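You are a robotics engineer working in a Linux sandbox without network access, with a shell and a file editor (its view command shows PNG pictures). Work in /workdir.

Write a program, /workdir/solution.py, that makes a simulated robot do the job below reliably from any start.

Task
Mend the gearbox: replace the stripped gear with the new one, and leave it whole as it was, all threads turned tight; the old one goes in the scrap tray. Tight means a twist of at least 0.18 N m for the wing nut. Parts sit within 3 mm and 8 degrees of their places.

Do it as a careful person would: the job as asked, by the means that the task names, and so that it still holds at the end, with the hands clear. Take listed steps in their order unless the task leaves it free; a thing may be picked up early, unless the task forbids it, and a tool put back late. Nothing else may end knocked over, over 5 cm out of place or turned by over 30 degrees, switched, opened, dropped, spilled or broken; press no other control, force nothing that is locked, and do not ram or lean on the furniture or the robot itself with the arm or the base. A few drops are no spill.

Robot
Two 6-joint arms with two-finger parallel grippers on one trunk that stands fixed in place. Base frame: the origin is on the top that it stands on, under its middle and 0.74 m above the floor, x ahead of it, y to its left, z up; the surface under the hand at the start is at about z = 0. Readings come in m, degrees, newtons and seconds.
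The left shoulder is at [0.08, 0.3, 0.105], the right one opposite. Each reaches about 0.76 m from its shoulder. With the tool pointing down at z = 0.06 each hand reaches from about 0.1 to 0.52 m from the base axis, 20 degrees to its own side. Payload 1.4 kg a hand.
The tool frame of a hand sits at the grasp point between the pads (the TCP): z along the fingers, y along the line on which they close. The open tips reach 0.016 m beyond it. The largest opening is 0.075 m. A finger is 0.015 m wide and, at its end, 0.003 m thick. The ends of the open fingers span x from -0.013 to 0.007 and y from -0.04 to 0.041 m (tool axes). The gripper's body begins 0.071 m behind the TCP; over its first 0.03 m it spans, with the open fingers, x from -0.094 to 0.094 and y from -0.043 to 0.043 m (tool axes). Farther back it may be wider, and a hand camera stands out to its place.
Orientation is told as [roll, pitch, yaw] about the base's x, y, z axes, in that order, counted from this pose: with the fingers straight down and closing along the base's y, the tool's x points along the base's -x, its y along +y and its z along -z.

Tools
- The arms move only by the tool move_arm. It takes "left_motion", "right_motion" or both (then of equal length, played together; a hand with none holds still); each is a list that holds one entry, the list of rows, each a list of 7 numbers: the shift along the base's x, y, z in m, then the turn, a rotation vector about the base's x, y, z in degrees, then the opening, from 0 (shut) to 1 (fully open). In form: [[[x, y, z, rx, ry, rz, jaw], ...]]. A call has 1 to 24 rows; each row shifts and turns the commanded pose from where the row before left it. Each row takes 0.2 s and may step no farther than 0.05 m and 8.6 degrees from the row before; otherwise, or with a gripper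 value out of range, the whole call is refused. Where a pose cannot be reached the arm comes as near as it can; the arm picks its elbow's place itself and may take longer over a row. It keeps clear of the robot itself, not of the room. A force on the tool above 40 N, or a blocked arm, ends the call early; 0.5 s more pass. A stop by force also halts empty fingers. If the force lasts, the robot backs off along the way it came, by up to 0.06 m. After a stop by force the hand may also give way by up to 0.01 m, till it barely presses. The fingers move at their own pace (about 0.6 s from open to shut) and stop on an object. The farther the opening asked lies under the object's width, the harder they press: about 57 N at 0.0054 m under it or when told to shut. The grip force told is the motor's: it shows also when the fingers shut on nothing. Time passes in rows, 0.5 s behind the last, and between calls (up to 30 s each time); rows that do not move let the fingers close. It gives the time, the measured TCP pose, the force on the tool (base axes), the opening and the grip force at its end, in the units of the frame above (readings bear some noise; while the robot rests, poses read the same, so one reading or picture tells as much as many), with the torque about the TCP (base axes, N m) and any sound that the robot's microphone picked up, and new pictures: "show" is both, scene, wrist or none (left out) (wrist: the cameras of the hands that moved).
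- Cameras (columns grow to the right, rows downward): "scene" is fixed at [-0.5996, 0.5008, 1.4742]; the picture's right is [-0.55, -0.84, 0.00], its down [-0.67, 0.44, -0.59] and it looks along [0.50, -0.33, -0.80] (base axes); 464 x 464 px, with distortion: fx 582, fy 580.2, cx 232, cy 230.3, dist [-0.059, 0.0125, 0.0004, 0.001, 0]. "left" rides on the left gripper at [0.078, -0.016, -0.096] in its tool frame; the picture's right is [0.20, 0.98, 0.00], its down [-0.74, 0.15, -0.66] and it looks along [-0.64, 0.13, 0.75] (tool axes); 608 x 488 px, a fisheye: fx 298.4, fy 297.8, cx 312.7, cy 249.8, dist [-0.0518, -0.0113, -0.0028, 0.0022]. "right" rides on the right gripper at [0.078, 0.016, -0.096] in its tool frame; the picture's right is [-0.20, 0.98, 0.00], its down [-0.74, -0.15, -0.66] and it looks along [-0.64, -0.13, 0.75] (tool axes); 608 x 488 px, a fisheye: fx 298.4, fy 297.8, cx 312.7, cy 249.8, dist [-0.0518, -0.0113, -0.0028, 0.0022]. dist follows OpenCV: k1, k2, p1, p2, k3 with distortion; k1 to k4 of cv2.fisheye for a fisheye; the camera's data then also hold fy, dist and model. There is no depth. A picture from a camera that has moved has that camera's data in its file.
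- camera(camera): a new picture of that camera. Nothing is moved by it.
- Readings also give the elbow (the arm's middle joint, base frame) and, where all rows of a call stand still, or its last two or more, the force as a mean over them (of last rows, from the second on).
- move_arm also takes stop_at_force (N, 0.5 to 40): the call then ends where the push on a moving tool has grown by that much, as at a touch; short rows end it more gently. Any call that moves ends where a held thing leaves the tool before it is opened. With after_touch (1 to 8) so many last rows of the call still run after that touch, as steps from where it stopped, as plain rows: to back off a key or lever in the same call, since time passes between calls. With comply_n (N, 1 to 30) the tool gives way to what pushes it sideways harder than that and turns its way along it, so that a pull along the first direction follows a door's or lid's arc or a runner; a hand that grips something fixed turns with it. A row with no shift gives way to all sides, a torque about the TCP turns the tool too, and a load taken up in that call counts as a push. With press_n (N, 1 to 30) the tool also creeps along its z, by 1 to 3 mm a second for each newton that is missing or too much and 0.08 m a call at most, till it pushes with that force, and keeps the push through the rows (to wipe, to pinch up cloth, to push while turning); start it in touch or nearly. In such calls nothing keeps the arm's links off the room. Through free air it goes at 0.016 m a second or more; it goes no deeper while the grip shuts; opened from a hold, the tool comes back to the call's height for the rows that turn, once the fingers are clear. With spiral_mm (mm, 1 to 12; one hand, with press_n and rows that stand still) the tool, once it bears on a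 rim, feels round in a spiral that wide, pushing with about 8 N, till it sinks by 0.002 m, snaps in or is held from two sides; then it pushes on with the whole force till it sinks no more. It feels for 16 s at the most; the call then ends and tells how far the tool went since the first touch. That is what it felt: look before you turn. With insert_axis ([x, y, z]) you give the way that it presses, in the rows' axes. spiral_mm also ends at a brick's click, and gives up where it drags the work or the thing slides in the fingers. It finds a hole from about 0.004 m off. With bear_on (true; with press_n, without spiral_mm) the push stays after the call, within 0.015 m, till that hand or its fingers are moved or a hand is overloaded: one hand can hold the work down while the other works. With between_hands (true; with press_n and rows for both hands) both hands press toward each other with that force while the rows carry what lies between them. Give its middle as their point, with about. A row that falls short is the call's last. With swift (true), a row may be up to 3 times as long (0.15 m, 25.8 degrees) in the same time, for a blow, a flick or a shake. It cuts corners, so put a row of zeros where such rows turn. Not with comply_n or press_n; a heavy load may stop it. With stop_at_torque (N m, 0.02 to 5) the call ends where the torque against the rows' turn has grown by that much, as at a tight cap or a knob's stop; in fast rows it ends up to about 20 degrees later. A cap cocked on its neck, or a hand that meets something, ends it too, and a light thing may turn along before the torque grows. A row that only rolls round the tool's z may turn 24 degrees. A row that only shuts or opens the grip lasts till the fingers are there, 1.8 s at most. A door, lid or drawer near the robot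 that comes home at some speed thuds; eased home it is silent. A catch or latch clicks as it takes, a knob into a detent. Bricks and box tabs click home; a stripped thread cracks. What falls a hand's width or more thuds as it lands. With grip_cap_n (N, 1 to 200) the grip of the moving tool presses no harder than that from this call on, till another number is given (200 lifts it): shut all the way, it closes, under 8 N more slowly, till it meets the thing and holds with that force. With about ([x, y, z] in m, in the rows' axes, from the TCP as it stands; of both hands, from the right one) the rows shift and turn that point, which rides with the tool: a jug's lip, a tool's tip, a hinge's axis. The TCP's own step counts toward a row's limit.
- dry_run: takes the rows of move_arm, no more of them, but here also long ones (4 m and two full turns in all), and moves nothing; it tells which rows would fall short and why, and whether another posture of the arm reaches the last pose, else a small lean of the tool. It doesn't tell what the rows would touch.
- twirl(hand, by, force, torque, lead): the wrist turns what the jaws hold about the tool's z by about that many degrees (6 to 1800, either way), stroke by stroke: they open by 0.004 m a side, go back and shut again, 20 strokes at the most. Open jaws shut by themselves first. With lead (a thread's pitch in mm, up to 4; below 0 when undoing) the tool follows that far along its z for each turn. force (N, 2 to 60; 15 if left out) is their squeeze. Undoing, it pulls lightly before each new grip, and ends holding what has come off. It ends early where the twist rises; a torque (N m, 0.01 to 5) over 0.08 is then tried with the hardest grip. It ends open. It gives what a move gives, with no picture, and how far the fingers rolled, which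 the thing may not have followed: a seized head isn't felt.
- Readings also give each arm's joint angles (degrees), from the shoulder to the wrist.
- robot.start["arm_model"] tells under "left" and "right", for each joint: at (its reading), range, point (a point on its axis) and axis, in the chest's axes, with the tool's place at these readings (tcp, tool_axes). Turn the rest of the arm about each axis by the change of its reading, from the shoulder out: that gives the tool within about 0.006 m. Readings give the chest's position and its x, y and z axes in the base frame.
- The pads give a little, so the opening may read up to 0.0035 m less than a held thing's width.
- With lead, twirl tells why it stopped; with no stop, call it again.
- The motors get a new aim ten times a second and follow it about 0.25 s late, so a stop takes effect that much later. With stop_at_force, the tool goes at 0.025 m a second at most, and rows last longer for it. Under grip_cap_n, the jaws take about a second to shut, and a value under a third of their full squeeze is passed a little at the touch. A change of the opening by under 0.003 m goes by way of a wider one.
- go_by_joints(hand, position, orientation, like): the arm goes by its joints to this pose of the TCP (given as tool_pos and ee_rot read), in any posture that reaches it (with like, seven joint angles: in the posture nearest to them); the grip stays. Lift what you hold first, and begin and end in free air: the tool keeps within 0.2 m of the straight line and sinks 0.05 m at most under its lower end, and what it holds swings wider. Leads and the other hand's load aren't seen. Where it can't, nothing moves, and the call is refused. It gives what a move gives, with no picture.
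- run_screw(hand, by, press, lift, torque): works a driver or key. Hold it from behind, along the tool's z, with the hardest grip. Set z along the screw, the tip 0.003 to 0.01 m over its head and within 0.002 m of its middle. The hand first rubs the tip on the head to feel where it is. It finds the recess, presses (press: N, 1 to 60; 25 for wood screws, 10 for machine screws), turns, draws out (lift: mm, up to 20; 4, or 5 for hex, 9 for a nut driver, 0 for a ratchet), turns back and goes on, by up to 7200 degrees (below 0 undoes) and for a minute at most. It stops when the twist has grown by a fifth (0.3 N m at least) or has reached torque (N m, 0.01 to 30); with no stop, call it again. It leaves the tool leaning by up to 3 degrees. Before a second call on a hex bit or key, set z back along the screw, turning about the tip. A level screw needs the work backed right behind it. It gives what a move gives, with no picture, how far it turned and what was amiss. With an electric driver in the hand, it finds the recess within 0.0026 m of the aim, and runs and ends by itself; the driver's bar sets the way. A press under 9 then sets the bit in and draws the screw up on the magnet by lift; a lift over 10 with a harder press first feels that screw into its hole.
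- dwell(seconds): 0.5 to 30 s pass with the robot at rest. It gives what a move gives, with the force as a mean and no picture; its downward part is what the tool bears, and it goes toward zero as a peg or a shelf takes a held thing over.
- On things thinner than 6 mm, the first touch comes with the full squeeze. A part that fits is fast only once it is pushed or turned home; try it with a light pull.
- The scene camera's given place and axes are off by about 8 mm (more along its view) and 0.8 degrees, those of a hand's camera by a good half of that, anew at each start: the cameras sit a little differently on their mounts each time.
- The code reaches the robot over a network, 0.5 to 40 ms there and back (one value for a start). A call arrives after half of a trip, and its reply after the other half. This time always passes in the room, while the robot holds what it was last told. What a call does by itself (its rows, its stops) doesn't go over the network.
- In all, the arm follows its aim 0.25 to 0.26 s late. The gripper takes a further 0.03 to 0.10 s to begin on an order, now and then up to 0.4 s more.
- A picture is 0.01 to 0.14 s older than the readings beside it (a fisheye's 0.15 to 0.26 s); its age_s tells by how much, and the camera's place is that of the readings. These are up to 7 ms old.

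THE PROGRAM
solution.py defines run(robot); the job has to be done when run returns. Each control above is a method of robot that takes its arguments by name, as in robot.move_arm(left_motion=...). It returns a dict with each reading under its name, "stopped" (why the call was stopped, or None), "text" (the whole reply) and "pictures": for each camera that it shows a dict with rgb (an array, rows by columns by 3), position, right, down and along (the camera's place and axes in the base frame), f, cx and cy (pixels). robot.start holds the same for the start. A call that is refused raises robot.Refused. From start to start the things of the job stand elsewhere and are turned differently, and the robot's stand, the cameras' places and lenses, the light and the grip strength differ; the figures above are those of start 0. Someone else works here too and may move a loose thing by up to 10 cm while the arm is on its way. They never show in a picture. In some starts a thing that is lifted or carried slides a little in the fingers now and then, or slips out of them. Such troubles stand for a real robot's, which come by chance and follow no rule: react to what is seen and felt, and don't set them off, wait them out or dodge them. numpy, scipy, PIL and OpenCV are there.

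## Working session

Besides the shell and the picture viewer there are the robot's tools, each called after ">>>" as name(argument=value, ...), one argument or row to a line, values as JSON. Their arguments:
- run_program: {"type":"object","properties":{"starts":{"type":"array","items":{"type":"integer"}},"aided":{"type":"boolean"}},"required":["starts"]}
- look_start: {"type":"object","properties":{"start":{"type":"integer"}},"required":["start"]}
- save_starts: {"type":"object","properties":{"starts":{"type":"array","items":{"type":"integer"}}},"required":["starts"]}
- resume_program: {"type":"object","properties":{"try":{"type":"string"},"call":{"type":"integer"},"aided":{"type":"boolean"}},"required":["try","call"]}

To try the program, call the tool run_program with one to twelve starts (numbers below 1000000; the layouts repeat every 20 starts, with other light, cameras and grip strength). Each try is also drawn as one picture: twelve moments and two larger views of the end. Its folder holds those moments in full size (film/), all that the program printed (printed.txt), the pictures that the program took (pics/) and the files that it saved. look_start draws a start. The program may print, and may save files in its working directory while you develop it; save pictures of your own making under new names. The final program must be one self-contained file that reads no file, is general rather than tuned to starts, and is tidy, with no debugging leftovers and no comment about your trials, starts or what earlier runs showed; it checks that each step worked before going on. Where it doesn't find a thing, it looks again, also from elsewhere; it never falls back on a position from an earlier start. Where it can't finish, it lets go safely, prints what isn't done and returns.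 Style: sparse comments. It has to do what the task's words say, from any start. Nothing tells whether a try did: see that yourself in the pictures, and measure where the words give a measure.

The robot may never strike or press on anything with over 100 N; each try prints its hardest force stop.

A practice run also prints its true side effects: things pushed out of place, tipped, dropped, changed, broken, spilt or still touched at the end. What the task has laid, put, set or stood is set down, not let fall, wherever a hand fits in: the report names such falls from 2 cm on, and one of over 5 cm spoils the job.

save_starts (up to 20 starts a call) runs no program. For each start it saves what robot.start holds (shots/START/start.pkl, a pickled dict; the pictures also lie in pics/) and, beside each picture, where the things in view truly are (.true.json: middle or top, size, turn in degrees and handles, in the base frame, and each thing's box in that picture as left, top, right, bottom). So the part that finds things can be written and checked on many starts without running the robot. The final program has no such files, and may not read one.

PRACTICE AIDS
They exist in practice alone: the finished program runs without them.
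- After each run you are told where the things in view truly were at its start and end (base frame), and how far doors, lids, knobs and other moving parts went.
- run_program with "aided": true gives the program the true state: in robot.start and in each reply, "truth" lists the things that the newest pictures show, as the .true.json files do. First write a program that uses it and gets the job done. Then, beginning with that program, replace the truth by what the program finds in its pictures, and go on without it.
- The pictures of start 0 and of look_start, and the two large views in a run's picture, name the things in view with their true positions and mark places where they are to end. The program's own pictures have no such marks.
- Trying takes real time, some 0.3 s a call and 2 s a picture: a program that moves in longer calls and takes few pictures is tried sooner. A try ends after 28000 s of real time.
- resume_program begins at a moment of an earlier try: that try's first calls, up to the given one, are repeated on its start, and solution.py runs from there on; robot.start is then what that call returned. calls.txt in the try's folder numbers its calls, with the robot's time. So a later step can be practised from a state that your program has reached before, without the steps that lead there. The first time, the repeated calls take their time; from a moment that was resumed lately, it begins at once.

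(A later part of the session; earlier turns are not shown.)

View /tmp/m.png

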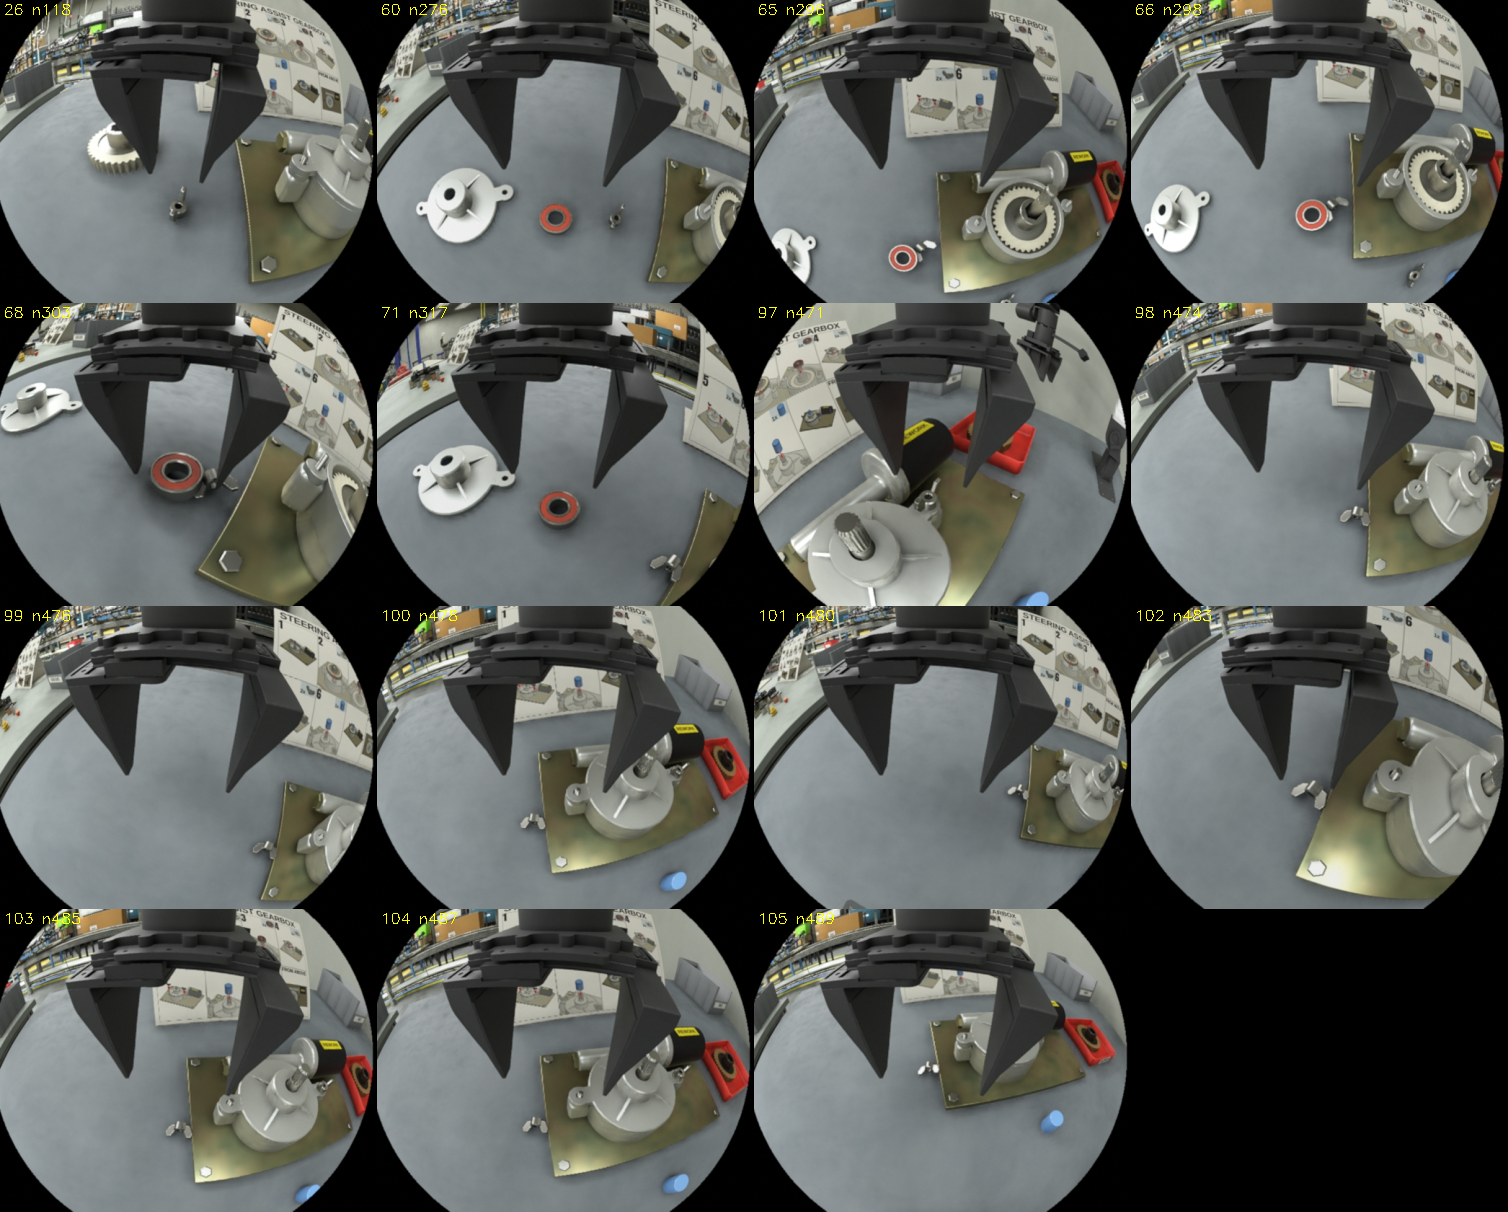

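```bash
cd /workdir; wc -l src/*; cat src/f_job.py
```

```text
  159 src/a_geo.py
  232 src/b_see.py
  172 src/c_shapes.py
  200 src/d_find.py
  356 src/e_arm.py
  707 src/f_job.py
 1826 total
# ---------------------------------------------------------------- the job

TIGHT = .38
NUT_TILT, NUT_START = 12 * DEG, 48 * DEG
MOST_LEAN = 36 * DEG
WORK_AREA = (-.33, .12), (-.56, .62)
WIDE_BERTH, CLOSE_BERTH = .06, .015


def centred(hold):
    """A part's pose in the tool's frame as the flat pads make it: with its axis midway between them."""
    return frame(rot(np.cross(hold[:3, 2], hold[:3, 2] * [1, 0, 1])) @ hold[:3, :3], hold[:3, 3] * [1, 0, 1])


def inside(box, p):
    """How far a point lies inside a rectangle; below zero outside it."""
    (x0, x1), (y0, y1) = box
    return min(p[0] - x0, x1 - p[0], p[1] - y0, y1 - p[1])


class Job:
    def __init__(self, robot):
        self.robot, self.arms, self.views, self.bumps, self.tray, self.kept_free = robot, {}, [], [], None, None
        self.cap, self.cover = Cap('cap', place(z=.092)), Cover('cover', place(z=.056))
        self.nuts = [Nut(f'{name} wing nut', place(*at, .0637)) for name, at in zip(('first', 'second'), STUDS)]
        self.bearing = Bearing('bearing', place(z=.069))
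        self.old, self.new = Gear('stripped gear', place(z=.033)), Gear('new gear', place(z=.033))
        self.mounted, self.loose = [self.old, self.bearing, self.cover, *self.nuts, self.cap], []

    # looking

    def gearbox(self, but=None):
        parts = [part for part in self.mounted if part is not but]
        return Gearbox([part for part in parts if self.cover not in parts or not isinstance(part, (Gear, Bearing))])

    def look(self, arm, search=False):
        """Takes a picture; measures from it what the hand holds and where the hand is."""
        view, others = arm.snap(), []
        if arm.held:
            if not isinstance(arm.held, Nut):
                self.measure_hold(arm, view)
            others = [Placed(arm.held, inv(arm.mount) @ arm.hold)]
        view.located = arm.locate(view, self.gearbox(), others, search)
        return view

    def measure_hold(self, arm, view):
        part, to_part = arm.held, adjoint(inv(arm.hold) @ frame(p=PAD))
        cov = to_part @ spread([.002, .0004, .002], [1, 4, 3]) @ to_part.T
        if not part.period:
            cov[5], cov[:, 5], cov[5, 5] = 0, 0, 1e-8
        C0 = inv(arm.mount) @ centred(arm.hold)
        others = [Placed(Shaft(), inv(view.T))]
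        fit = max((Fit(view, part, C0, cov, others, s) for s in ((2, 1.2, 1.2), (8, 5, 3, 2, 1.2))), key=lambda f: f.score)
        dev_fit('held', view, fit, inv(C0) @ fit.C)  # dev
        if fit.score > .35:
            arm.hold = arm.mount @ fit.C

    def check_guess(self, arm):
        """Overrules the guess of where the gearbox stands if the hand's camera shows it elsewhere."""
        view = arm.snap()
        view.T = inv(arm.world) @ view.T
        seen = find_gearbox(view, self.gearbox())
        if seen is not None and (norm((arm.world @ seen)[:2, 3]) > .06 or abs(yaw_of(arm.world @ seen)) > 8 * DEG):
            dev_note('OVERRULED', log(arm.world @ seen))  # dev
            arm.refer_to(seen)

    def calibrate(self, arm):
        arm.measure_mount(self.robot.start['pictures'][arm.side])
        arm.move(arm.facing(arm.base + (arm.tool[:3, 3] - arm.base) * [.8, .8, 0] + .17 * UP, 12 * DEG))
        found = 0
        for short, turn, z, tilt, spin in [(.09, 0, .19, 15, 0), (.08, 10, .17, 10, -30), (.08, -10, .17, 10, 30), (.02, 0, .17, 22, 0)] * 2:
            p = arm.polar(min(norm(arm.base) - short, .38), arm.bearing([0, 0]) + turn * DEG, z)
            arm.move(arm.leaning(arm.facing(p, tilt * DEG, spin * DEG)))
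            if not found:
                self.check_guess(arm)
            found += self.look(arm, search=not found).located
            if found == 4:
                return
        raise Trouble(f'the {arm.side} camera does not make out the gearbox')

    def aside(self, arm, r, degrees, z=0.):
        """The point at distance r from the arm's base, that many degrees to its own side."""
        return arm.polar(r, arm.outward * degrees * DEG + yaw_of(arm.world), z)

    def survey(self, arm):
        for r, degrees in ((.22, -50), (.26, -10), (.26, 30), (.24, 70)):
            p = self.aside(arm, r, degrees, .15)
            if inside(WORK_AREA, p) > 0:
                self.go(arm, arm.facing(p, 5 * DEG))
                self.views.append(self.look(arm))

    def seek(self, view, part, near, reach):
        """Updates a loose part's pose if the view shows it."""
        neighbours, others = [other for other in self.loose if other is not part], [Placed(self.gearbox(), inv(view.T))]
        if part.fallen:
            twins = [other.pose[:2, 3] for other in neighbours if type(other) is type(part)]
            fit = refit(view, part, part.pose, others) if reach < .03 else find_fallen(view, part, near, reach, others, twins)
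            dev_fit('fallen ' + part.name, view, fit, view.T @ fit.C)  # dev
            if fit.score < .48 or fit.count < part.least_edges:
                return False
            part.pose = right_way_round(view, part, view.T @ fit.C) if part is self.cap else view.T @ fit.C
            near, reach = part.pose[:2, 3], .006
            if lean_of(part.pose) > 3 * DEG or part.pose[2, 3] > PLATE_TOP + .012:
                return True
            part.fallen = False
        fit = find_part(view, part, near, reach, others, [other.pose[:2, 3] for other in neighbours])
        dev_fit(part.name, view, fit, view.T @ fit.C)  # dev
        if fit.score < (.36 if reach < .03 else .43) or fit.count < 50:
            return False
        T = view.T @ fit.C
        turn = wrap(yaw_of(T) - yaw_of(part.pose), part.period) if part.period else 0
        part.pose = place(*T[:3, 3], yaw_of(part.pose) + turn)
        return True

    def look_from(self, arm, p):
        self.go(arm, arm.leaning(arm.facing([*p[:2], max(p[2], self.floor(arm, p))])), opening=.075)
        return self.look(arm)

    def above(self, arm, part):
        near = part.pose[:2, 3]
        return arm.polar(np.clip(norm(near - arm.base[:2]), .16, .4), arm.bearing(near), .12)

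    def search(self, arm, part):
        """Looks over the arm's side of the table, first where the part was last."""
        near = part.pose[:2, 3]
        spots = [self.aside(arm, r, degrees, .15) for r, degrees in grid((.19, .29), np.arange(-50, 101, 30))]
        for p in [self.above(arm, part)] + sorted(spots, key=lambda p: norm(p[:2] - near)):
            if inside(WORK_AREA, p) > -.02:
                view = self.look_from(arm, p)
                if self.seek(view, part, near, .012):
                    return True
                if self.seek(view, part, p[:2], .12):
                    if part.fallen:
                        self.seek(self.look_from(arm, self.above(arm, part)), part, part.pose[:2, 3], .012)
                    return True
        return False

    def on_shaft(self, view, part):
        """The part's pose if the view shows it on its shaft or stud."""
        fit = find_on_shaft(view, part, [Placed(self.gearbox(but=part), inv(view.T))])
        dev_fit('shaft ' + part.name, view, fit, inv(part.seat) @ view.T @ fit.C)  # dev
        T = view.T @ fit.C
        if fit.score > .4 and fit.count > 40:
            return place(*part.seat[:2, 3], max(T[2, 3], part.seat[2, 3]), yaw_of(T))

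    def spot_tray(self, view, near, reach):
        middle, score = find_tray(view, near, reach)
        dev_note('tray', middle, round(score, 2))  # dev
        return middle if score > .2 else None

    # getting about

    def floor(self, arm, p, lean=0.):
        """The least height at which the TCP may travel over a point, with the hand leaning that much."""
        hang, radius = .016 + .02 * any(part.fallen for part in self.loose), .03
        if arm.held:
            carried, radius = arm.carried, arm.held.radius
            hang = arm.tool[2, 3] - carried[2, 3] + arm.held.droop(max(0, lean_of(carried) - 10 * DEG))
        away = min(norm(p[:2]), norm(p[:2] - [.07, -.14]) + .04) - .095 - max(radius, .33 * (lean - 15 * DEG))
        return hang + np.clip(.134 - away, .05, .134)

    def route(self, arm, T, higher=0.):
        lean = max(slant(arm.tool), slant(T))
        return arm.route(T, lambda p: self.floor(arm, p, lean) + higher)

    def go(self, arm, T, **options):
        """Travels to a pose, clear of the gearbox, the other hand and what lies on the table."""
        for other in self.arms.values():
            if other is not arm and norm(other.tool[:2, 3] - T[:2, 3]) < .3:
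                self.withdraw(other)
        for higher in (0, .03):
            if arm.adrift:
                arm.anchor()
            if arm.move(*self.route(arm, T, higher), step=.04, **options):
                return
        raise Trouble(f'the {arm.side} hand is held up on its way')

    def withdraw(self, arm):
        self.go(arm, arm.facing(self.aside(arm, .24, 25, .15), 8 * DEG))

    def nearest(self, p):
        return min(self.arms.values(), key=lambda arm: norm(arm.base[:2] - p[:2]) - .01 * arm.outward)

    def obstacles(self, but, berth=WIDE_BERTH):
        """What stands round the gearbox, as upright cylinders (x, y, radius, height); berth is the radius of the arms' bases."""
        out = [(*arm.base[:2], berth, .16) for arm in self.arms.values()] + [(*self.arms['left'].world[:2, 3], .07, 1.)]
        out += [(*part.pose[:2, 3], part.radius, part.pose[2, 3] + part.height) for part in self.loose if part is not but]
        return out + ([] if but is self.old else [(*self.tray, .105, .03)])

    def clearance(self, T, part, berth):
        """How far the open hand stays from everything but the part and the bench; below zero if it would hit the bench."""
        X = apply(T, Fingers(part.opening).skin())
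        if (X[:, 2] - bench_height(X) - .12 * np.linalg.norm(X - T[:3, 3], axis=1)).min() < -.007:
            return -1.
        things = self.gearbox().solids + [Drum(r, 0, h, place(x, y)) for x, y, r, h in self.obstacles(part, berth)]
        return min(thing.gap(X) for thing in things)

    def choose(self, arm, part, options, berth=WIDE_BERTH):
        """Of (cost, pose) pairs, the cheapest pose that leaves the hand room and that the arm can get to."""
        rated = [(cost, self.clearance(T, part, berth), T) for cost, T in options
                 if abs(wrap(heading(T) - arm.bearing(T[:3, 3]))) < 110 * DEG and arm.room(raised(T, .005)) > 0]
        for _, clearance, T in sorted(rated, key=lambda option: option[0] - min(option[1], .02)):
            inward = frame(p=arm.base - arm.polar(.005, arm.bearing(T[:3, 3]), .003)) @ T
            with suppress(OutOfReach):
                if clearance > 0 and arm.passes([*self.route(arm, arm.leaning(raised(T, .04))), T, inward]):
                    return T

    def stance(self, arm, part):
        """The heading and the least tilt with which the arm can carry a part up and down the shaft."""
        if isinstance(part, Nut):
            return 90 * DEG, NUT_TILT
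        yaw = 0. if part is self.cover else arm.bearing([0, 0])
        for tilt in np.arange(0, 36) * DEG:
            if arm.room(place(z=SHAFT_TOP + .014) @ part.grasp(yaw, tilt)) > (.5 + .4 * part.weight) * DEG:
                return yaw, tilt
        raise Trouble(f'the {arm.side} hand cannot reach the shaft')

    # taking and leaving

    def close_on(self, arm, part, T):
        arm.settle(T, .001, 3)
        arm.rest(opening=0)
        if abs(arm.width - part.width) > .003:
            arm.grip(part.opening)
            return False
        self.take(arm, part)
        return True

    def take(self, arm, part):
        arm.held, arm.hold, part.fallen = part, centred(inv(arm.tool) @ part.pose), False
        self.move_to([], part)

    def move_to(self, group, part):
        for old in (self.mounted, self.loose):
            if part in old:
                old.remove(part)
        group.append(part)

    def let_go(self, arm, rise):
        part, arm.load = arm.held, 0.
        arm.rest()
        part.pose, arm.held = arm.carried, None
        arm.grip(part.opening)
        arm.move(arm.leaning(raised(arm.tool, rise)), step=.012, free=False)

    def take_off(self, arm, part):
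        z = part.pose[2, 3]
        T = place(z=z) @ part.grasp(*self.stance(arm, part))
        self.go(arm, arm.leaning(raised(T, max(.035, .137 - z - part.tip))), opening=part.opening)
        self.look(arm)
        for _ in range(3):
            arm.move(T, step=.012)
            self.look(arm)
            if self.close_on(arm, part, T):
                break
            arm.move(arm.leaning(raised(T, .03)), step=.012)
        else:
            raise Trouble(f'the fingers do not get hold of the {part.name}')
        self.look(arm)
        arm.load = part.weight
        self.draw_up(arm, raised(T, SHAFT_TOP - z))

    def draw_up(self, arm, T):
        """Lifts the held part past the pose T, where it leaves the shaft."""
        for extra in (.013, .018, .025):
            arm.move(arm.leaning(raised(T, extra)), step=.008, free=False)
            self.look(arm)
            if arm.carried[2, 3] > SHAFT_TOP + .006:
                return
        raise Trouble(f'the {arm.held.name} does not come off the shaft')

    def free_spots(self, arm, part):
        """Places on the table or the plate where the part can wait, the best first."""
        things = np.vstack([np.array(self.obstacles(part))[:, :3], FOOTPRINT])
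        if self.kept_free is not None and part is not self.cover and self.cover in self.mounted:
            things = np.vstack([things, [*self.kept_free[:2], self.cover.radius]])
        spots = []
        for r, degrees in grid(np.arange(.18, .39, .02), np.arange(-60, 121, 5)):
            p = self.aside(arm, r, degrees)
            edge = inside(PLATE, p)
            p[2] = PLATE_TOP * (edge > 0)
            gap = min((np.hypot(*(things[:, :2] - p[:2]).T) - things[:, 2]).min(), abs(edge) + .015) - max(part.radius, .03)
            if gap > .02 and inside(WORK_AREA, p) > 0 and WORK_AREA[0][0] + part.radius < p[0] < .06 - part.radius:
                cramped = max(0, .24 - r) + max(0, p[0])
                spots.append((.5 * norm(p) - 2 * min(gap, .06) + abs(r - .29) + 3 * cramped + 10 * p[2], p))
        return (p for _, p in sorted(spots, key=lambda spot: spot[0]) if self.is_clear(p, part.radius + .012))

    def is_clear(self, spot, radius):
        if any(norm(spot - bump) < .08 for bump in self.bumps):
            return False
        for view in sorted(self.views, key=lambda view: norm(view.T[:3, 3] + .2 * view.T[:3, 2] - spot))[:3]:
            edges = clutter(view, spot, radius)
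            if edges is not None:
                return edges < .45
        return False

    def upright(self, arm, p, facing):
        """The tool's pose at about that heading that stands the held part at p, as upright as the hand's lean allows."""
        T = inv(arm.hold)
        excess = max(0, slant(T) - MOST_LEAN)
< truncated lines 308-418 >
...g)
        part.pose, part.fallen = place(*at[:2, 3], 0, yaw_of(at)), bool(part.slants)
        self.move_to(self.loose, part)
        if norm(at[:2, 3] - part.seat[:2, 3]) < .18:
            view = self.look_from(arm, part.seat[:3, 3])
            pose = self.on_shaft(view, part)
            if pose is None:
                self.seek(view, part, part.seat[:2, 3], .14)
            else:
                part.pose, part.fallen = pose, False
                self.move_to(self.mounted, part)

    # putting together

    def over_seat(self, arm, facing, z):
        """The tool's pose that has the held part in line with its seat, its underside at height z."""
        part = arm.held
        turn = wrap(facing - heading(part.seat @ inv(arm.hold)))
        if part.period and not isinstance(part, Nut):
            turn -= wrap(turn, part.period)
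        return place(*part.seat[:2, 3], z, turn) @ inv(arm.hold)

    def enter(self, arm, facing):
        """Threads the held part's bore over the end of the shaft."""
        self.go(arm, arm.leaning(self.over_seat(arm, facing, SHAFT_TOP + .013)))
        self.look(arm)
        for tries, (dx, dy) in enumerate([(0, 0), (0, 0), (1, 0), (-1, 0), (0, 1), (0, -1), (2, 0), (-2, 0)]):
            arm.move(arm.leaning(self.over_seat(arm, facing, SHAFT_TOP + .006)), step=.006)
            self.look(arm)
            shift = frame(p=rot([0, 0, facing]) @ [.0012 * dx, .0012 * dy, 0])
            arm.dip(shift @ self.over_seat(arm, facing, SHAFT_TOP), .004, .013 + .003 * min(tries, 2))
            self.look(arm)
            dev_note('ENTER', arm.held.name, (log(arm.carried) * [1e3, 1e3, 1e3, 57.3, 57.3, 57.3]).round(1))  # dev
            if arm.carried[2, 3] < SHAFT_TOP - .004:
                return norm(arm.carried[:2, 3]) < .008
        return False

    def snap_home(self, arm, T, press):
        """Pushes the cap onto its catch and tries it with a light pull."""
        for force in (press, -3):
            arm.move(T, step=.005, free=False, press=force)
        self.look(arm)
        dev_note('SNAP', (log(arm.carried) * [1e3, 1e3, 1e3, 57.3, 57.3, 57.3]).round(1), arm.reply[arm.side + '_force'], tr('spline cap'))  # dev
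        return arm.carried[2, 3] < self.cap.seat[2, 3] + .002

    def push_home(self, arm, facing):
        """Slides the held part down the shaft, rocking it where teeth or studs are in the way."""
        part, z = arm.held, arm.held.seat[2, 3]
        if part.period:
            arm.move(self.over_seat(arm, facing, z + .028), step=.006, free=False)
            self.look(arm)
            arm.settle(self.over_seat(arm, facing, z + .028), .001, 2)
        for wiggle in (0, 2, 4, 8, 16, 32):
            T = self.over_seat(arm, facing, z)
            if wiggle:
                turns = [place(yaw=s * wiggle * DEG) @ raised(T, max(0, -arm.error(T)[2] - .004)) for s in (1, -1, 0)]
                arm.move(*turns, step=.006, free=False, press=3)
            arm.move(T, step=.005, free=False, press=6 + wiggle / 2)
            self.look(arm)
            dev_note('SEAT', part.name, (log(arm.carried) * [1e3, 1e3, 1e3, 57.3, 57.3, 57.3]).round(1), arm.reply[arm.side + '_force'], tr(part.name))  # dev
            if arm.carried[2, 3] < z + .0022 if part is not self.cap else self.snap_home(arm, T, 14 + wiggle / 2):
                return True
        return False

    def put_on(self, arm):
        part = arm.held
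        facing, z = self.stance(arm, part)[0], part.seat[2, 3]
        try:
            home = self.enter(arm, facing) and self.push_home(arm, facing)
        except OutOfReach:
            home = False
        if not home:
            self.draw_up(arm, raised(arm.tool, SHAFT_TOP - arm.carried[2, 3]))
            raise Misfit(f'the {part.name} does not go home')
        self.let_go(arm, .14 - z - part.tip)
        part.pose = part.seat
        self.mounted.append(part)
        seen = self.on_shaft(self.look(arm), part)
        if seen is None:
            raise Lost(f'the {part.name} is not to be seen on the shaft')
        if seen[2, 3] > z + .005:
            part.pose = seen
            raise Misfit(f'the {part.name} does not stay home')

    # wing nuts

    def spin(self, arm, nut):
        """The hand's heading, counted from the line from the arm's base to the nut's stud."""
        return wrap(heading(arm.tool) - arm.bearing(nut.seat[:3, 3]))

    def at_nut(self, arm, nut, spin, z):
        """The tool's pose for a nut whose underside is at height z."""
        facing = arm.bearing(nut.seat[:3, 3]) + spin
        if arm.held:
            return self.over_seat(arm, facing, z)
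        return place(*nut.seat[:2, 3], max(z, nut.seat[2, 3] + .0015)) @ nut.grasp(facing, NUT_TILT)

    def along_wings(self, arm, nut, middle):
        """The spin, within a quarter turn of middle, that has the wings between the pads."""
        return wrap(find_turn(self.look(arm), nut) + 90 * DEG - arm.bearing(nut.seat[:3, 3]) - middle, np.pi) + middle

    def swing(self, arm, nut, spin, z, step=23, then=(), hold=1, **options):
        """Turns the hand about the nut's stud, step degrees to a row."""
        start = self.spin(arm, nut)
        spins = np.linspace(start, spin, int(abs(spin - start) / (step * DEG)) + 2)[1:]
        return arm.move(*[self.at_nut(arm, nut, s, z) for s in spins], *then, step=1, hold=hold, swift=step > 8.5, **options)

    def regrip(self, arm, nut, spin, z):
        """Opens the fingers, swings them round well above the cover and takes the nut again."""
        nut.pose = place(*nut.seat[:2, 3], z)
        arm.rest()
        for within in (.002, .001, .001, .001, .001):
            T = self.at_nut(arm, nut, spin, z)
            self.swing(arm, nut, spin, max(z, nut.seat[2, 3] + .007), then=[T], opening=.05)
            if norm(arm.error(T)[:3]) > 1.5 * within:
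                arm.settle(T, within, 3)
            arm.rest(opening=0)
            if abs(arm.width - nut.width) < .003:
                return
            dev_note('MISS', arm.width, (arm.error(T)[:3] * 1e3).round(1))  # dev
            z += .0015 * np.sign(arm.width - nut.width)
            arm.grip(.05)
            spin = self.along_wings(arm, nut, np.clip(spin, -15 * DEG, 15 * DEG))
        raise Trouble(f'the fingers do not get hold of the {nut.name}')

    def comes_free(self, arm, low):
        """Tries with a light pull whether the nut in the fingers, held at height low before, is off its thread."""
        arm.move(raised(arm.tool, .008), step=.003, free=False)
        dev_note('PULL', round((arm.tool[2, 3] - low) * 1000, 1), arm.reply[arm.side + '_force'], tr('wing nut'))  # dev
        return arm.tool[2, 3] > low + .0045

    def unscrew(self, arm, nut):
        z = nut.pose[2, 3]
        self.go(arm, arm.leaning(self.at_nut(arm, nut, 0, z + .04)), opening=.06)
        spin = self.along_wings(arm, nut, -15 * DEG)
        arm.move(self.at_nut(arm, nut, 0, z + .006), step=.008)
        self.look(arm)
        for _ in range(24):
            self.regrip(arm, nut, spin, z)
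            low, hold = arm.tool[2, 3], inv(arm.tool) @ place(*nut.seat[:2, 3], z, heading(arm.tool) + 90 * DEG)
            self.swing(arm, nut, 90 * DEG, z + .009, free=False)
            dev_note('UNDO', arm.width, round((arm.tool[2, 3] - low) * 1000, 1), arm.reply[arm.side + '_force'], tr('wing nut'))  # dev
            if arm.tool[2, 3] > low + .002 and self.comes_free(arm, low + .001):
                nut.pose = arm.tool @ hold
                self.take(arm, nut)
                arm.move(arm.leaning(raised(arm.tool, .02)), step=.008, free=False)
                return
            z, spin = min(z + .0005, STUD_TOP), -90 * DEG
        raise Trouble(f'the {nut.name} does not come off')

    def start_thread(self, arm):
        """Sets the held nut on its stud and turns it until a light pull shows that it has caught."""
        nut = arm.held
        spin = np.clip(wrap(NUT_START - arm.bearing(nut.seat[:3, 3]) - 45 * DEG, np.pi) + 45 * DEG, -10 * DEG, 95 * DEG)
        for shift in (0, .002, -.002, 0, .004, -.004):
            self.go(arm, arm.leaning(self.at_nut(arm, nut, spin, STUD_TOP + .015)))
            self.measure_hold(arm, self.look(arm))
            hold, arm.hold = arm.hold, frame(p=[shift, 0, 0]) @ arm.hold
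            arm.move(self.at_nut(arm, nut, spin, STUD_TOP + .008), step=.006)
            self.look(arm)
            arm.dip(self.at_nut(arm, nut, spin, STUD_TOP), .004, .005, .0008)
            self.swing(arm, nut, -90 * DEG, STUD_TOP - .002, 8, press=3, free=False, stop_at_torque=.25)
            if not self.comes_free(arm, arm.tool[2, 3] - .001):
                return
            arm.hold = hold
        arm.move(arm.leaning(raised(arm.tool, .02)), step=.008, free=False)
        raise Misfit(f'the {nut.name} does not catch the thread')

    def tighten(self, arm, nut, z, idle):
        """Turns on in small steps till the twist is enough, or the wrist is at its end."""
        for spin in np.arange(self.spin(arm, nut) - 4 * DEG, -106 * DEG, -4 * DEG):
            arm.move(self.at_nut(arm, nut, spin, z), step=1, hold=1, free=False)
            twist = arm.reply[arm.side + '_moment'][2] - idle
            dev_note('TIGHT', round(twist, 2), np.degrees(arm.q_aim - arm.q)[5].round(1), round(self.spin(arm, nut) / DEG), tr('wing nut'))  # dev
            if twist > TIGHT:
                return True
        return False

    def screw_on(self, arm):
        nut = arm.held
        self.start_thread(arm)
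        arm.held, nut.pose = None, nut.seat
        self.mounted.append(nut)
        z, idle, snug = STUD_TOP - .0005, [], False
        for stroke in range(24):
            self.regrip(arm, nut, min(self.spin(arm, nut) + np.pi, 95 * DEG), z)
            z = max(z - .0005, nut.seat[2, 3])
            free = not snug and self.swing(arm, nut, -90 * DEG, z, 8, hold=0, free=False, stop_at_torque=.1)
            twist, usual = arm.reply[arm.side + '_moment'][2], np.median(idle) if len(idle) > 2 else .1
            dev_note('RUN', stroke, free, twist, arm.width, round(self.spin(arm, nut) / DEG), tr('wing nut'))  # dev
            if free and twist < usual + .1:
                idle.append(twist)
            elif self.tighten(arm, nut, z, usual):
                break
            else:
                snug = arm.reply[arm.side + '_moment'][2] > usual + .1
        else:
            raise Trouble(f'the {nut.name} does not get tight')
        arm.rest()
        arm.grip(.05)
        arm.move(arm.leaning(raised(arm.tool, .04)), step=.01, free=False)
        self.on_shaft(self.look(arm), nut)  # dev
        if stroke < 8:
            raise Misfit(f'the {nut.name} jams before it is down')
        nut.pose = nut.seat

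    # the whole job

    def begin(self):
        guess = find_gearbox(View(self.robot.start['pictures']['scene']), self.gearbox())
        for side in ('right', 'left'):
            arm = self.arms[side] = Arm(self.robot, side, AHEAD if guess is None else guess)
            self.calibrate(arm)
            self.survey(arm)
            guess = inv(arm.world)
        ahead = [(view, view.T[:2, 3] + .12 * view.T[:2, 2] / norm(view.T[:2, 2])) for view in self.views]
        self.tray, score = max((find_tray(view, near, .14) for view, near in ahead), key=lambda found: found[1])
        dev_note('tray', self.tray, score)  # dev
        if score < .2:
            raise Trouble('the scrap tray is not to be seen')
        if not (any(self.seek(view, self.new, near, .15) for view, near in ahead[::-1]) or any(self.search(self.arms[side], self.new) for side in ('left', 'right'))):
            raise Trouble('the new gear is not to be seen')
        self.loose.append(self.new)
        self.kept_free = next(self.free_spots(self.nearest([0, 0]), self.cover), None)

    def handle(self, part, leave):
        """Takes the part from where it is and hands it to leave; after a slip or a misfit it is taken again."""
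        arm = own = self.nearest(self.tray if part is self.old else part.pose[:2, 3] if part is self.new else part.seat[:2, 3])
        for _ in range(6):
            try:
                if arm.held:
                    self.park(arm)
                if part not in self.mounted:
                    self.fetch(arm, part, anyhow=leave == self.park)
                elif isinstance(part, Nut):
                    self.unscrew(arm, part)
                else:
                    self.take_off(arm, part)
                if arm is own or not (part is self.old or isinstance(part, Nut)):
                    return leave(arm)
                self.park(arm)
                arm = own
            except Lost as trouble:
                dev_note('LOST', part.name, arm.tool[:3, 3], arm.reply['text'][-300:]), dev_mark('lost', self)  # dev
                last = trouble
                self.recover(arm, part)
            except Elsewhere as trouble:
                dev_note('ELSEWHERE', trouble)  # dev
                last, arm = trouble, next(other for other in self.arms.values() if other is not arm)
            except Misfit as trouble:
                dev_note('MISFIT', trouble), dev_mark('misfit', self)  # dev
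                last = trouble
        raise last

    def steps(self):
        for part in (self.cap, *self.nuts, self.cover, self.bearing):
            yield f'take off the {part.name}', part, self.park
        yield 'scrap the stripped gear', self.old, self.scrap
        for part in (self.new, self.bearing, self.cover, *self.nuts[::-1], self.cap):
            yield f'fit the {part.name}', part, self.screw_on if isinstance(part, Nut) else self.put_on

    def put_by(self, arm):
        """Parks what the hand holds, unless it is on the gearbox."""
        if arm.held and (norm((arm.carried - arm.held.seat)[:2, 3]) > .01 or arm.carried[2, 3] > SHAFT_TOP):
            self.park(arm)

    def lower(self, arm):
        """Lets what the hand holds down onto whatever is below it."""
        if arm.held:
            arm.move(raised(arm.tool, -arm.carried[2, 3]), step=.005, free=False, stop_at_force=10)

    def release(self, arm):
        arm.held, arm.load = None, 0.
        arm.rest(opening=max(arm.width + .015, .05))

    def stand_down(self):
        """Puts down what the hands still hold and takes them clear."""
        for arm in self.arms.values():
            for act in (self.put_by, self.lower, self.release, self.withdraw):
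                try:
                    act(arm)
                except (Trouble, self.robot.Refused) as trouble:
                    print(f'While clearing the {arm.side} hand: {trouble}.')


def run(robot):
    job = Job(robot)
    steps = list(job.steps())
    try:
        job.begin()
        while steps:
            job.handle(*steps[0][1:])
            steps.pop(0)
        print('The gearbox is mended.')
    except (Trouble, robot.Refused) as trouble:
        print(f'Stopped: {trouble}. Not done: {", ".join(step[0] for step in steps)}.')
    job.stand_down()
```

```bash
cd /workdir; sed -n 304,425p src/f_job.py
```

```text
    def set_down(self, arm, p):
        part = arm.held
        T = self.choose(arm, part, [(.008 * abs(spin) ** 1.5, self.upright(arm, p, arm.bearing(p) + spin)) for spin in span(100, 20) * DEG])
        if T is None:
            return False
        self.go(arm, arm.leaning(raised(T, .025)))
        self.look(arm)
        T = self.upright(arm, p, heading(T))
        arm.move(raised(T, -.005), step=.005, free=False)
        if arm.tool[2, 3] > T[2, 3] + .012:
            self.bumps.append(p)
            return False
        self.let_go(arm, .05)
        self.loose.append(part)
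        part.fallen = bool(part.slants) and slant(arm.hold) > MOST_LEAN
        self.seek(self.look(arm), part, p, .05 if part.fallen else .015)
        return True

    def park(self, arm):
        if not any(self.set_down(arm, spot) for spot in self.free_spots(arm, arm.held)):
            raise Trouble(f'there is no room for the {arm.held.name}')

    def scrap(self, arm):
        moved = False
        for _ in range(4):
            self.go(arm, arm.leaning(self.upright(arm, [*self.tray, .08], arm.bearing(self.tray))))
            view = self.look(arm)
            for solid in arm.held.solids:
                rims = np.vstack([circle(solid.r, z, step=.02)[0] for z in (solid.z0, solid.z1)])
                view.block(apply(inv(arm.mount) @ arm.hold, rims))
            seen = self.spot_tray(view, self.tray, .12)
            if seen is None:
                continue
            there = norm(seen - self.tray) < .025
            if moved or not there:
                self.tray, moved = seen, True
            if there and self.set_down(arm, np.r_[self.tray, .004]):
                return
        raise Trouble('the stripped gear does not go into the tray')

    def best_grasp(self, arm, part, yaw, tilt):
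        options = []
        for turn in np.arange(0, 2 * np.pi - 1e-6, part.period or 15 * DEG):
            T = part.pose @ part.grasp(yaw + turn, tilt)
            options.append((.004 * abs(wrap(heading(T) - arm.bearing(T[:3, 3]))) if part.period else .04 * abs(wrap(turn)), T))
        return self.choose(arm, part, options)

    def any_grasp(self, arm, part, yaw):
        """A grasp, with the fingers closing about level, that is good enough to move the part and to right it as far as can be."""
        options, skin = [], Fingers(part.opening).skin()
        for turn, tilt, shallower in grid(np.arange(0, 2 * np.pi - 1e-6, part.grasps_apart), span(165, 7.5) * DEG, (0, .002, .004)):
            T = part.pose @ raised(part.grasp(yaw + turn, tilt), shallower)
            roll, spin = abs(T[2, 1]), wrap(heading(T) - arm.bearing(T[:3, 3]))
            if roll < .37 and slant(T) < 50 * DEG and Placed(part, part.pose).gap(apply(T, skin)) > 0:
                regrasps = abs(tilt) // (MOST_LEAN + 26 * DEG)
                cost = .05 * roll + .01 * slant(T) + .012 * abs(tilt - .1) + .03 * regrasps + .004 * abs(spin) + 1.5 * shallower
                options.append((cost, T))
        roomy = self.choose(arm, part, options)
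        return self.choose(arm, part, options, CLOSE_BERTH) if roomy is None else roomy

    def reach_down(self, arm, part, T):
        """Brings the open fingers round a loose part; before a low grasp they feel where the table is."""
        if not arm.move(raised(T, .003), step=.01):
            return False
        if part.tip < .004 and not part.fallen:
            arm.move(raised(T, -.008), step=.004, free=False, press=2)
            arm.rest(arm.CALM)
            arm.touch(bench_height(part.pose[:3, 3]))
        return True

    def pick_up(self, arm, part, T):
        """Takes a loose part at about the grasp T; False if it is not where it was or the fingers miss it."""
        grasp, was = inv(part.pose) @ T, part.pose
        self.go(arm, arm.leaning(raised(T, .04)), opening=part.opening)
        if not self.seek(self.look(arm), part, was[:2, 3], .012) or norm(log(inv(was) @ part.pose)[3:]) > 15 * DEG:
            return False
        if not (self.reach_down(arm, part, part.pose @ grasp) and self.seek(self.look(arm), part, part.pose[:2, 3], .006)
                and self.close_on(arm, part, part.pose @ grasp)):
            arm.move(arm.leaning(raised(arm.tool, .05)), step=.012)
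            return False
        self.look(arm)
        arm.load = part.weight
        arm.move(arm.leaning(raised(arm.tool, .035)), step=.01, free=False)
        return True

    def fetch(self, arm, part, anyhow=False):
        """Picks a loose part up, anyhow or held the way it has to be for the gearbox; for that it may first be set down anew."""
        yaw, tilt = self.stance(arm, part)
        for _ in range(8):
            if not self.search(arm, part):
                raise Elsewhere(f'the {part.name} is not to be seen')
            fitting = None if part.fallen else self.best_grasp(arm, part, yaw, tilt)
            T = self.any_grasp(arm, part, yaw) if fitting is None else fitting
            if T is None:
                raise Elsewhere(f'the {part.name} is out of reach')
            grasp = inv(part.pose) @ T
            dev_note('GRASP', fitting is not None, (log(grasp @ frame(DOWN)) * [1e3, 1e3, 1e3, 57.3, 57.3, 57.3]).round(0), 'lean', round(180 - lean_of(T) / DEG), 'clear', round(self.clearance(T, part, WIDE_BERTH) * 1e3))  # dev
            if self.pick_up(arm, part, T):
                dev_note('HELD', round(lean_of(grasp @ arm.hold) / DEG, 1))  # dev
                if anyhow and slant(arm.hold) < MOST_LEAN or T is fitting and lean_of(grasp @ arm.hold) < 7 * DEG:
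                    return
                self.park(arm)
        raise Trouble(f'the fingers do not get hold of the {part.name}')

    def recover(self, arm, part):
        """Finds out whether a part that has got away is on its shaft or stud; if not, it counts as fallen."""
        at, arm.held, arm.load = arm.carried if arm.held else part.seat, None, 0.
        arm.grip(part.opening)
        part.pose, part.fallen = place(*at[:2, 3], 0, yaw_of(at)), bool(part.slants)
        self.move_to(self.loose, part)
        if norm(at[:2, 3] - part.seat[:2, 3]) < .18:
            view = self.look_from(arm, part.seat[:3, 3])
            pose = self.on_shaft(view, part)
            if pose is None:
                self.seek(view, part, part.seat[:2, 3], .14)
            else:
                part.pose, part.fallen = pose, False
                self.move_to(self.mounted, part)

    # putting together

    def over_seat(self, arm, facing, z):
```

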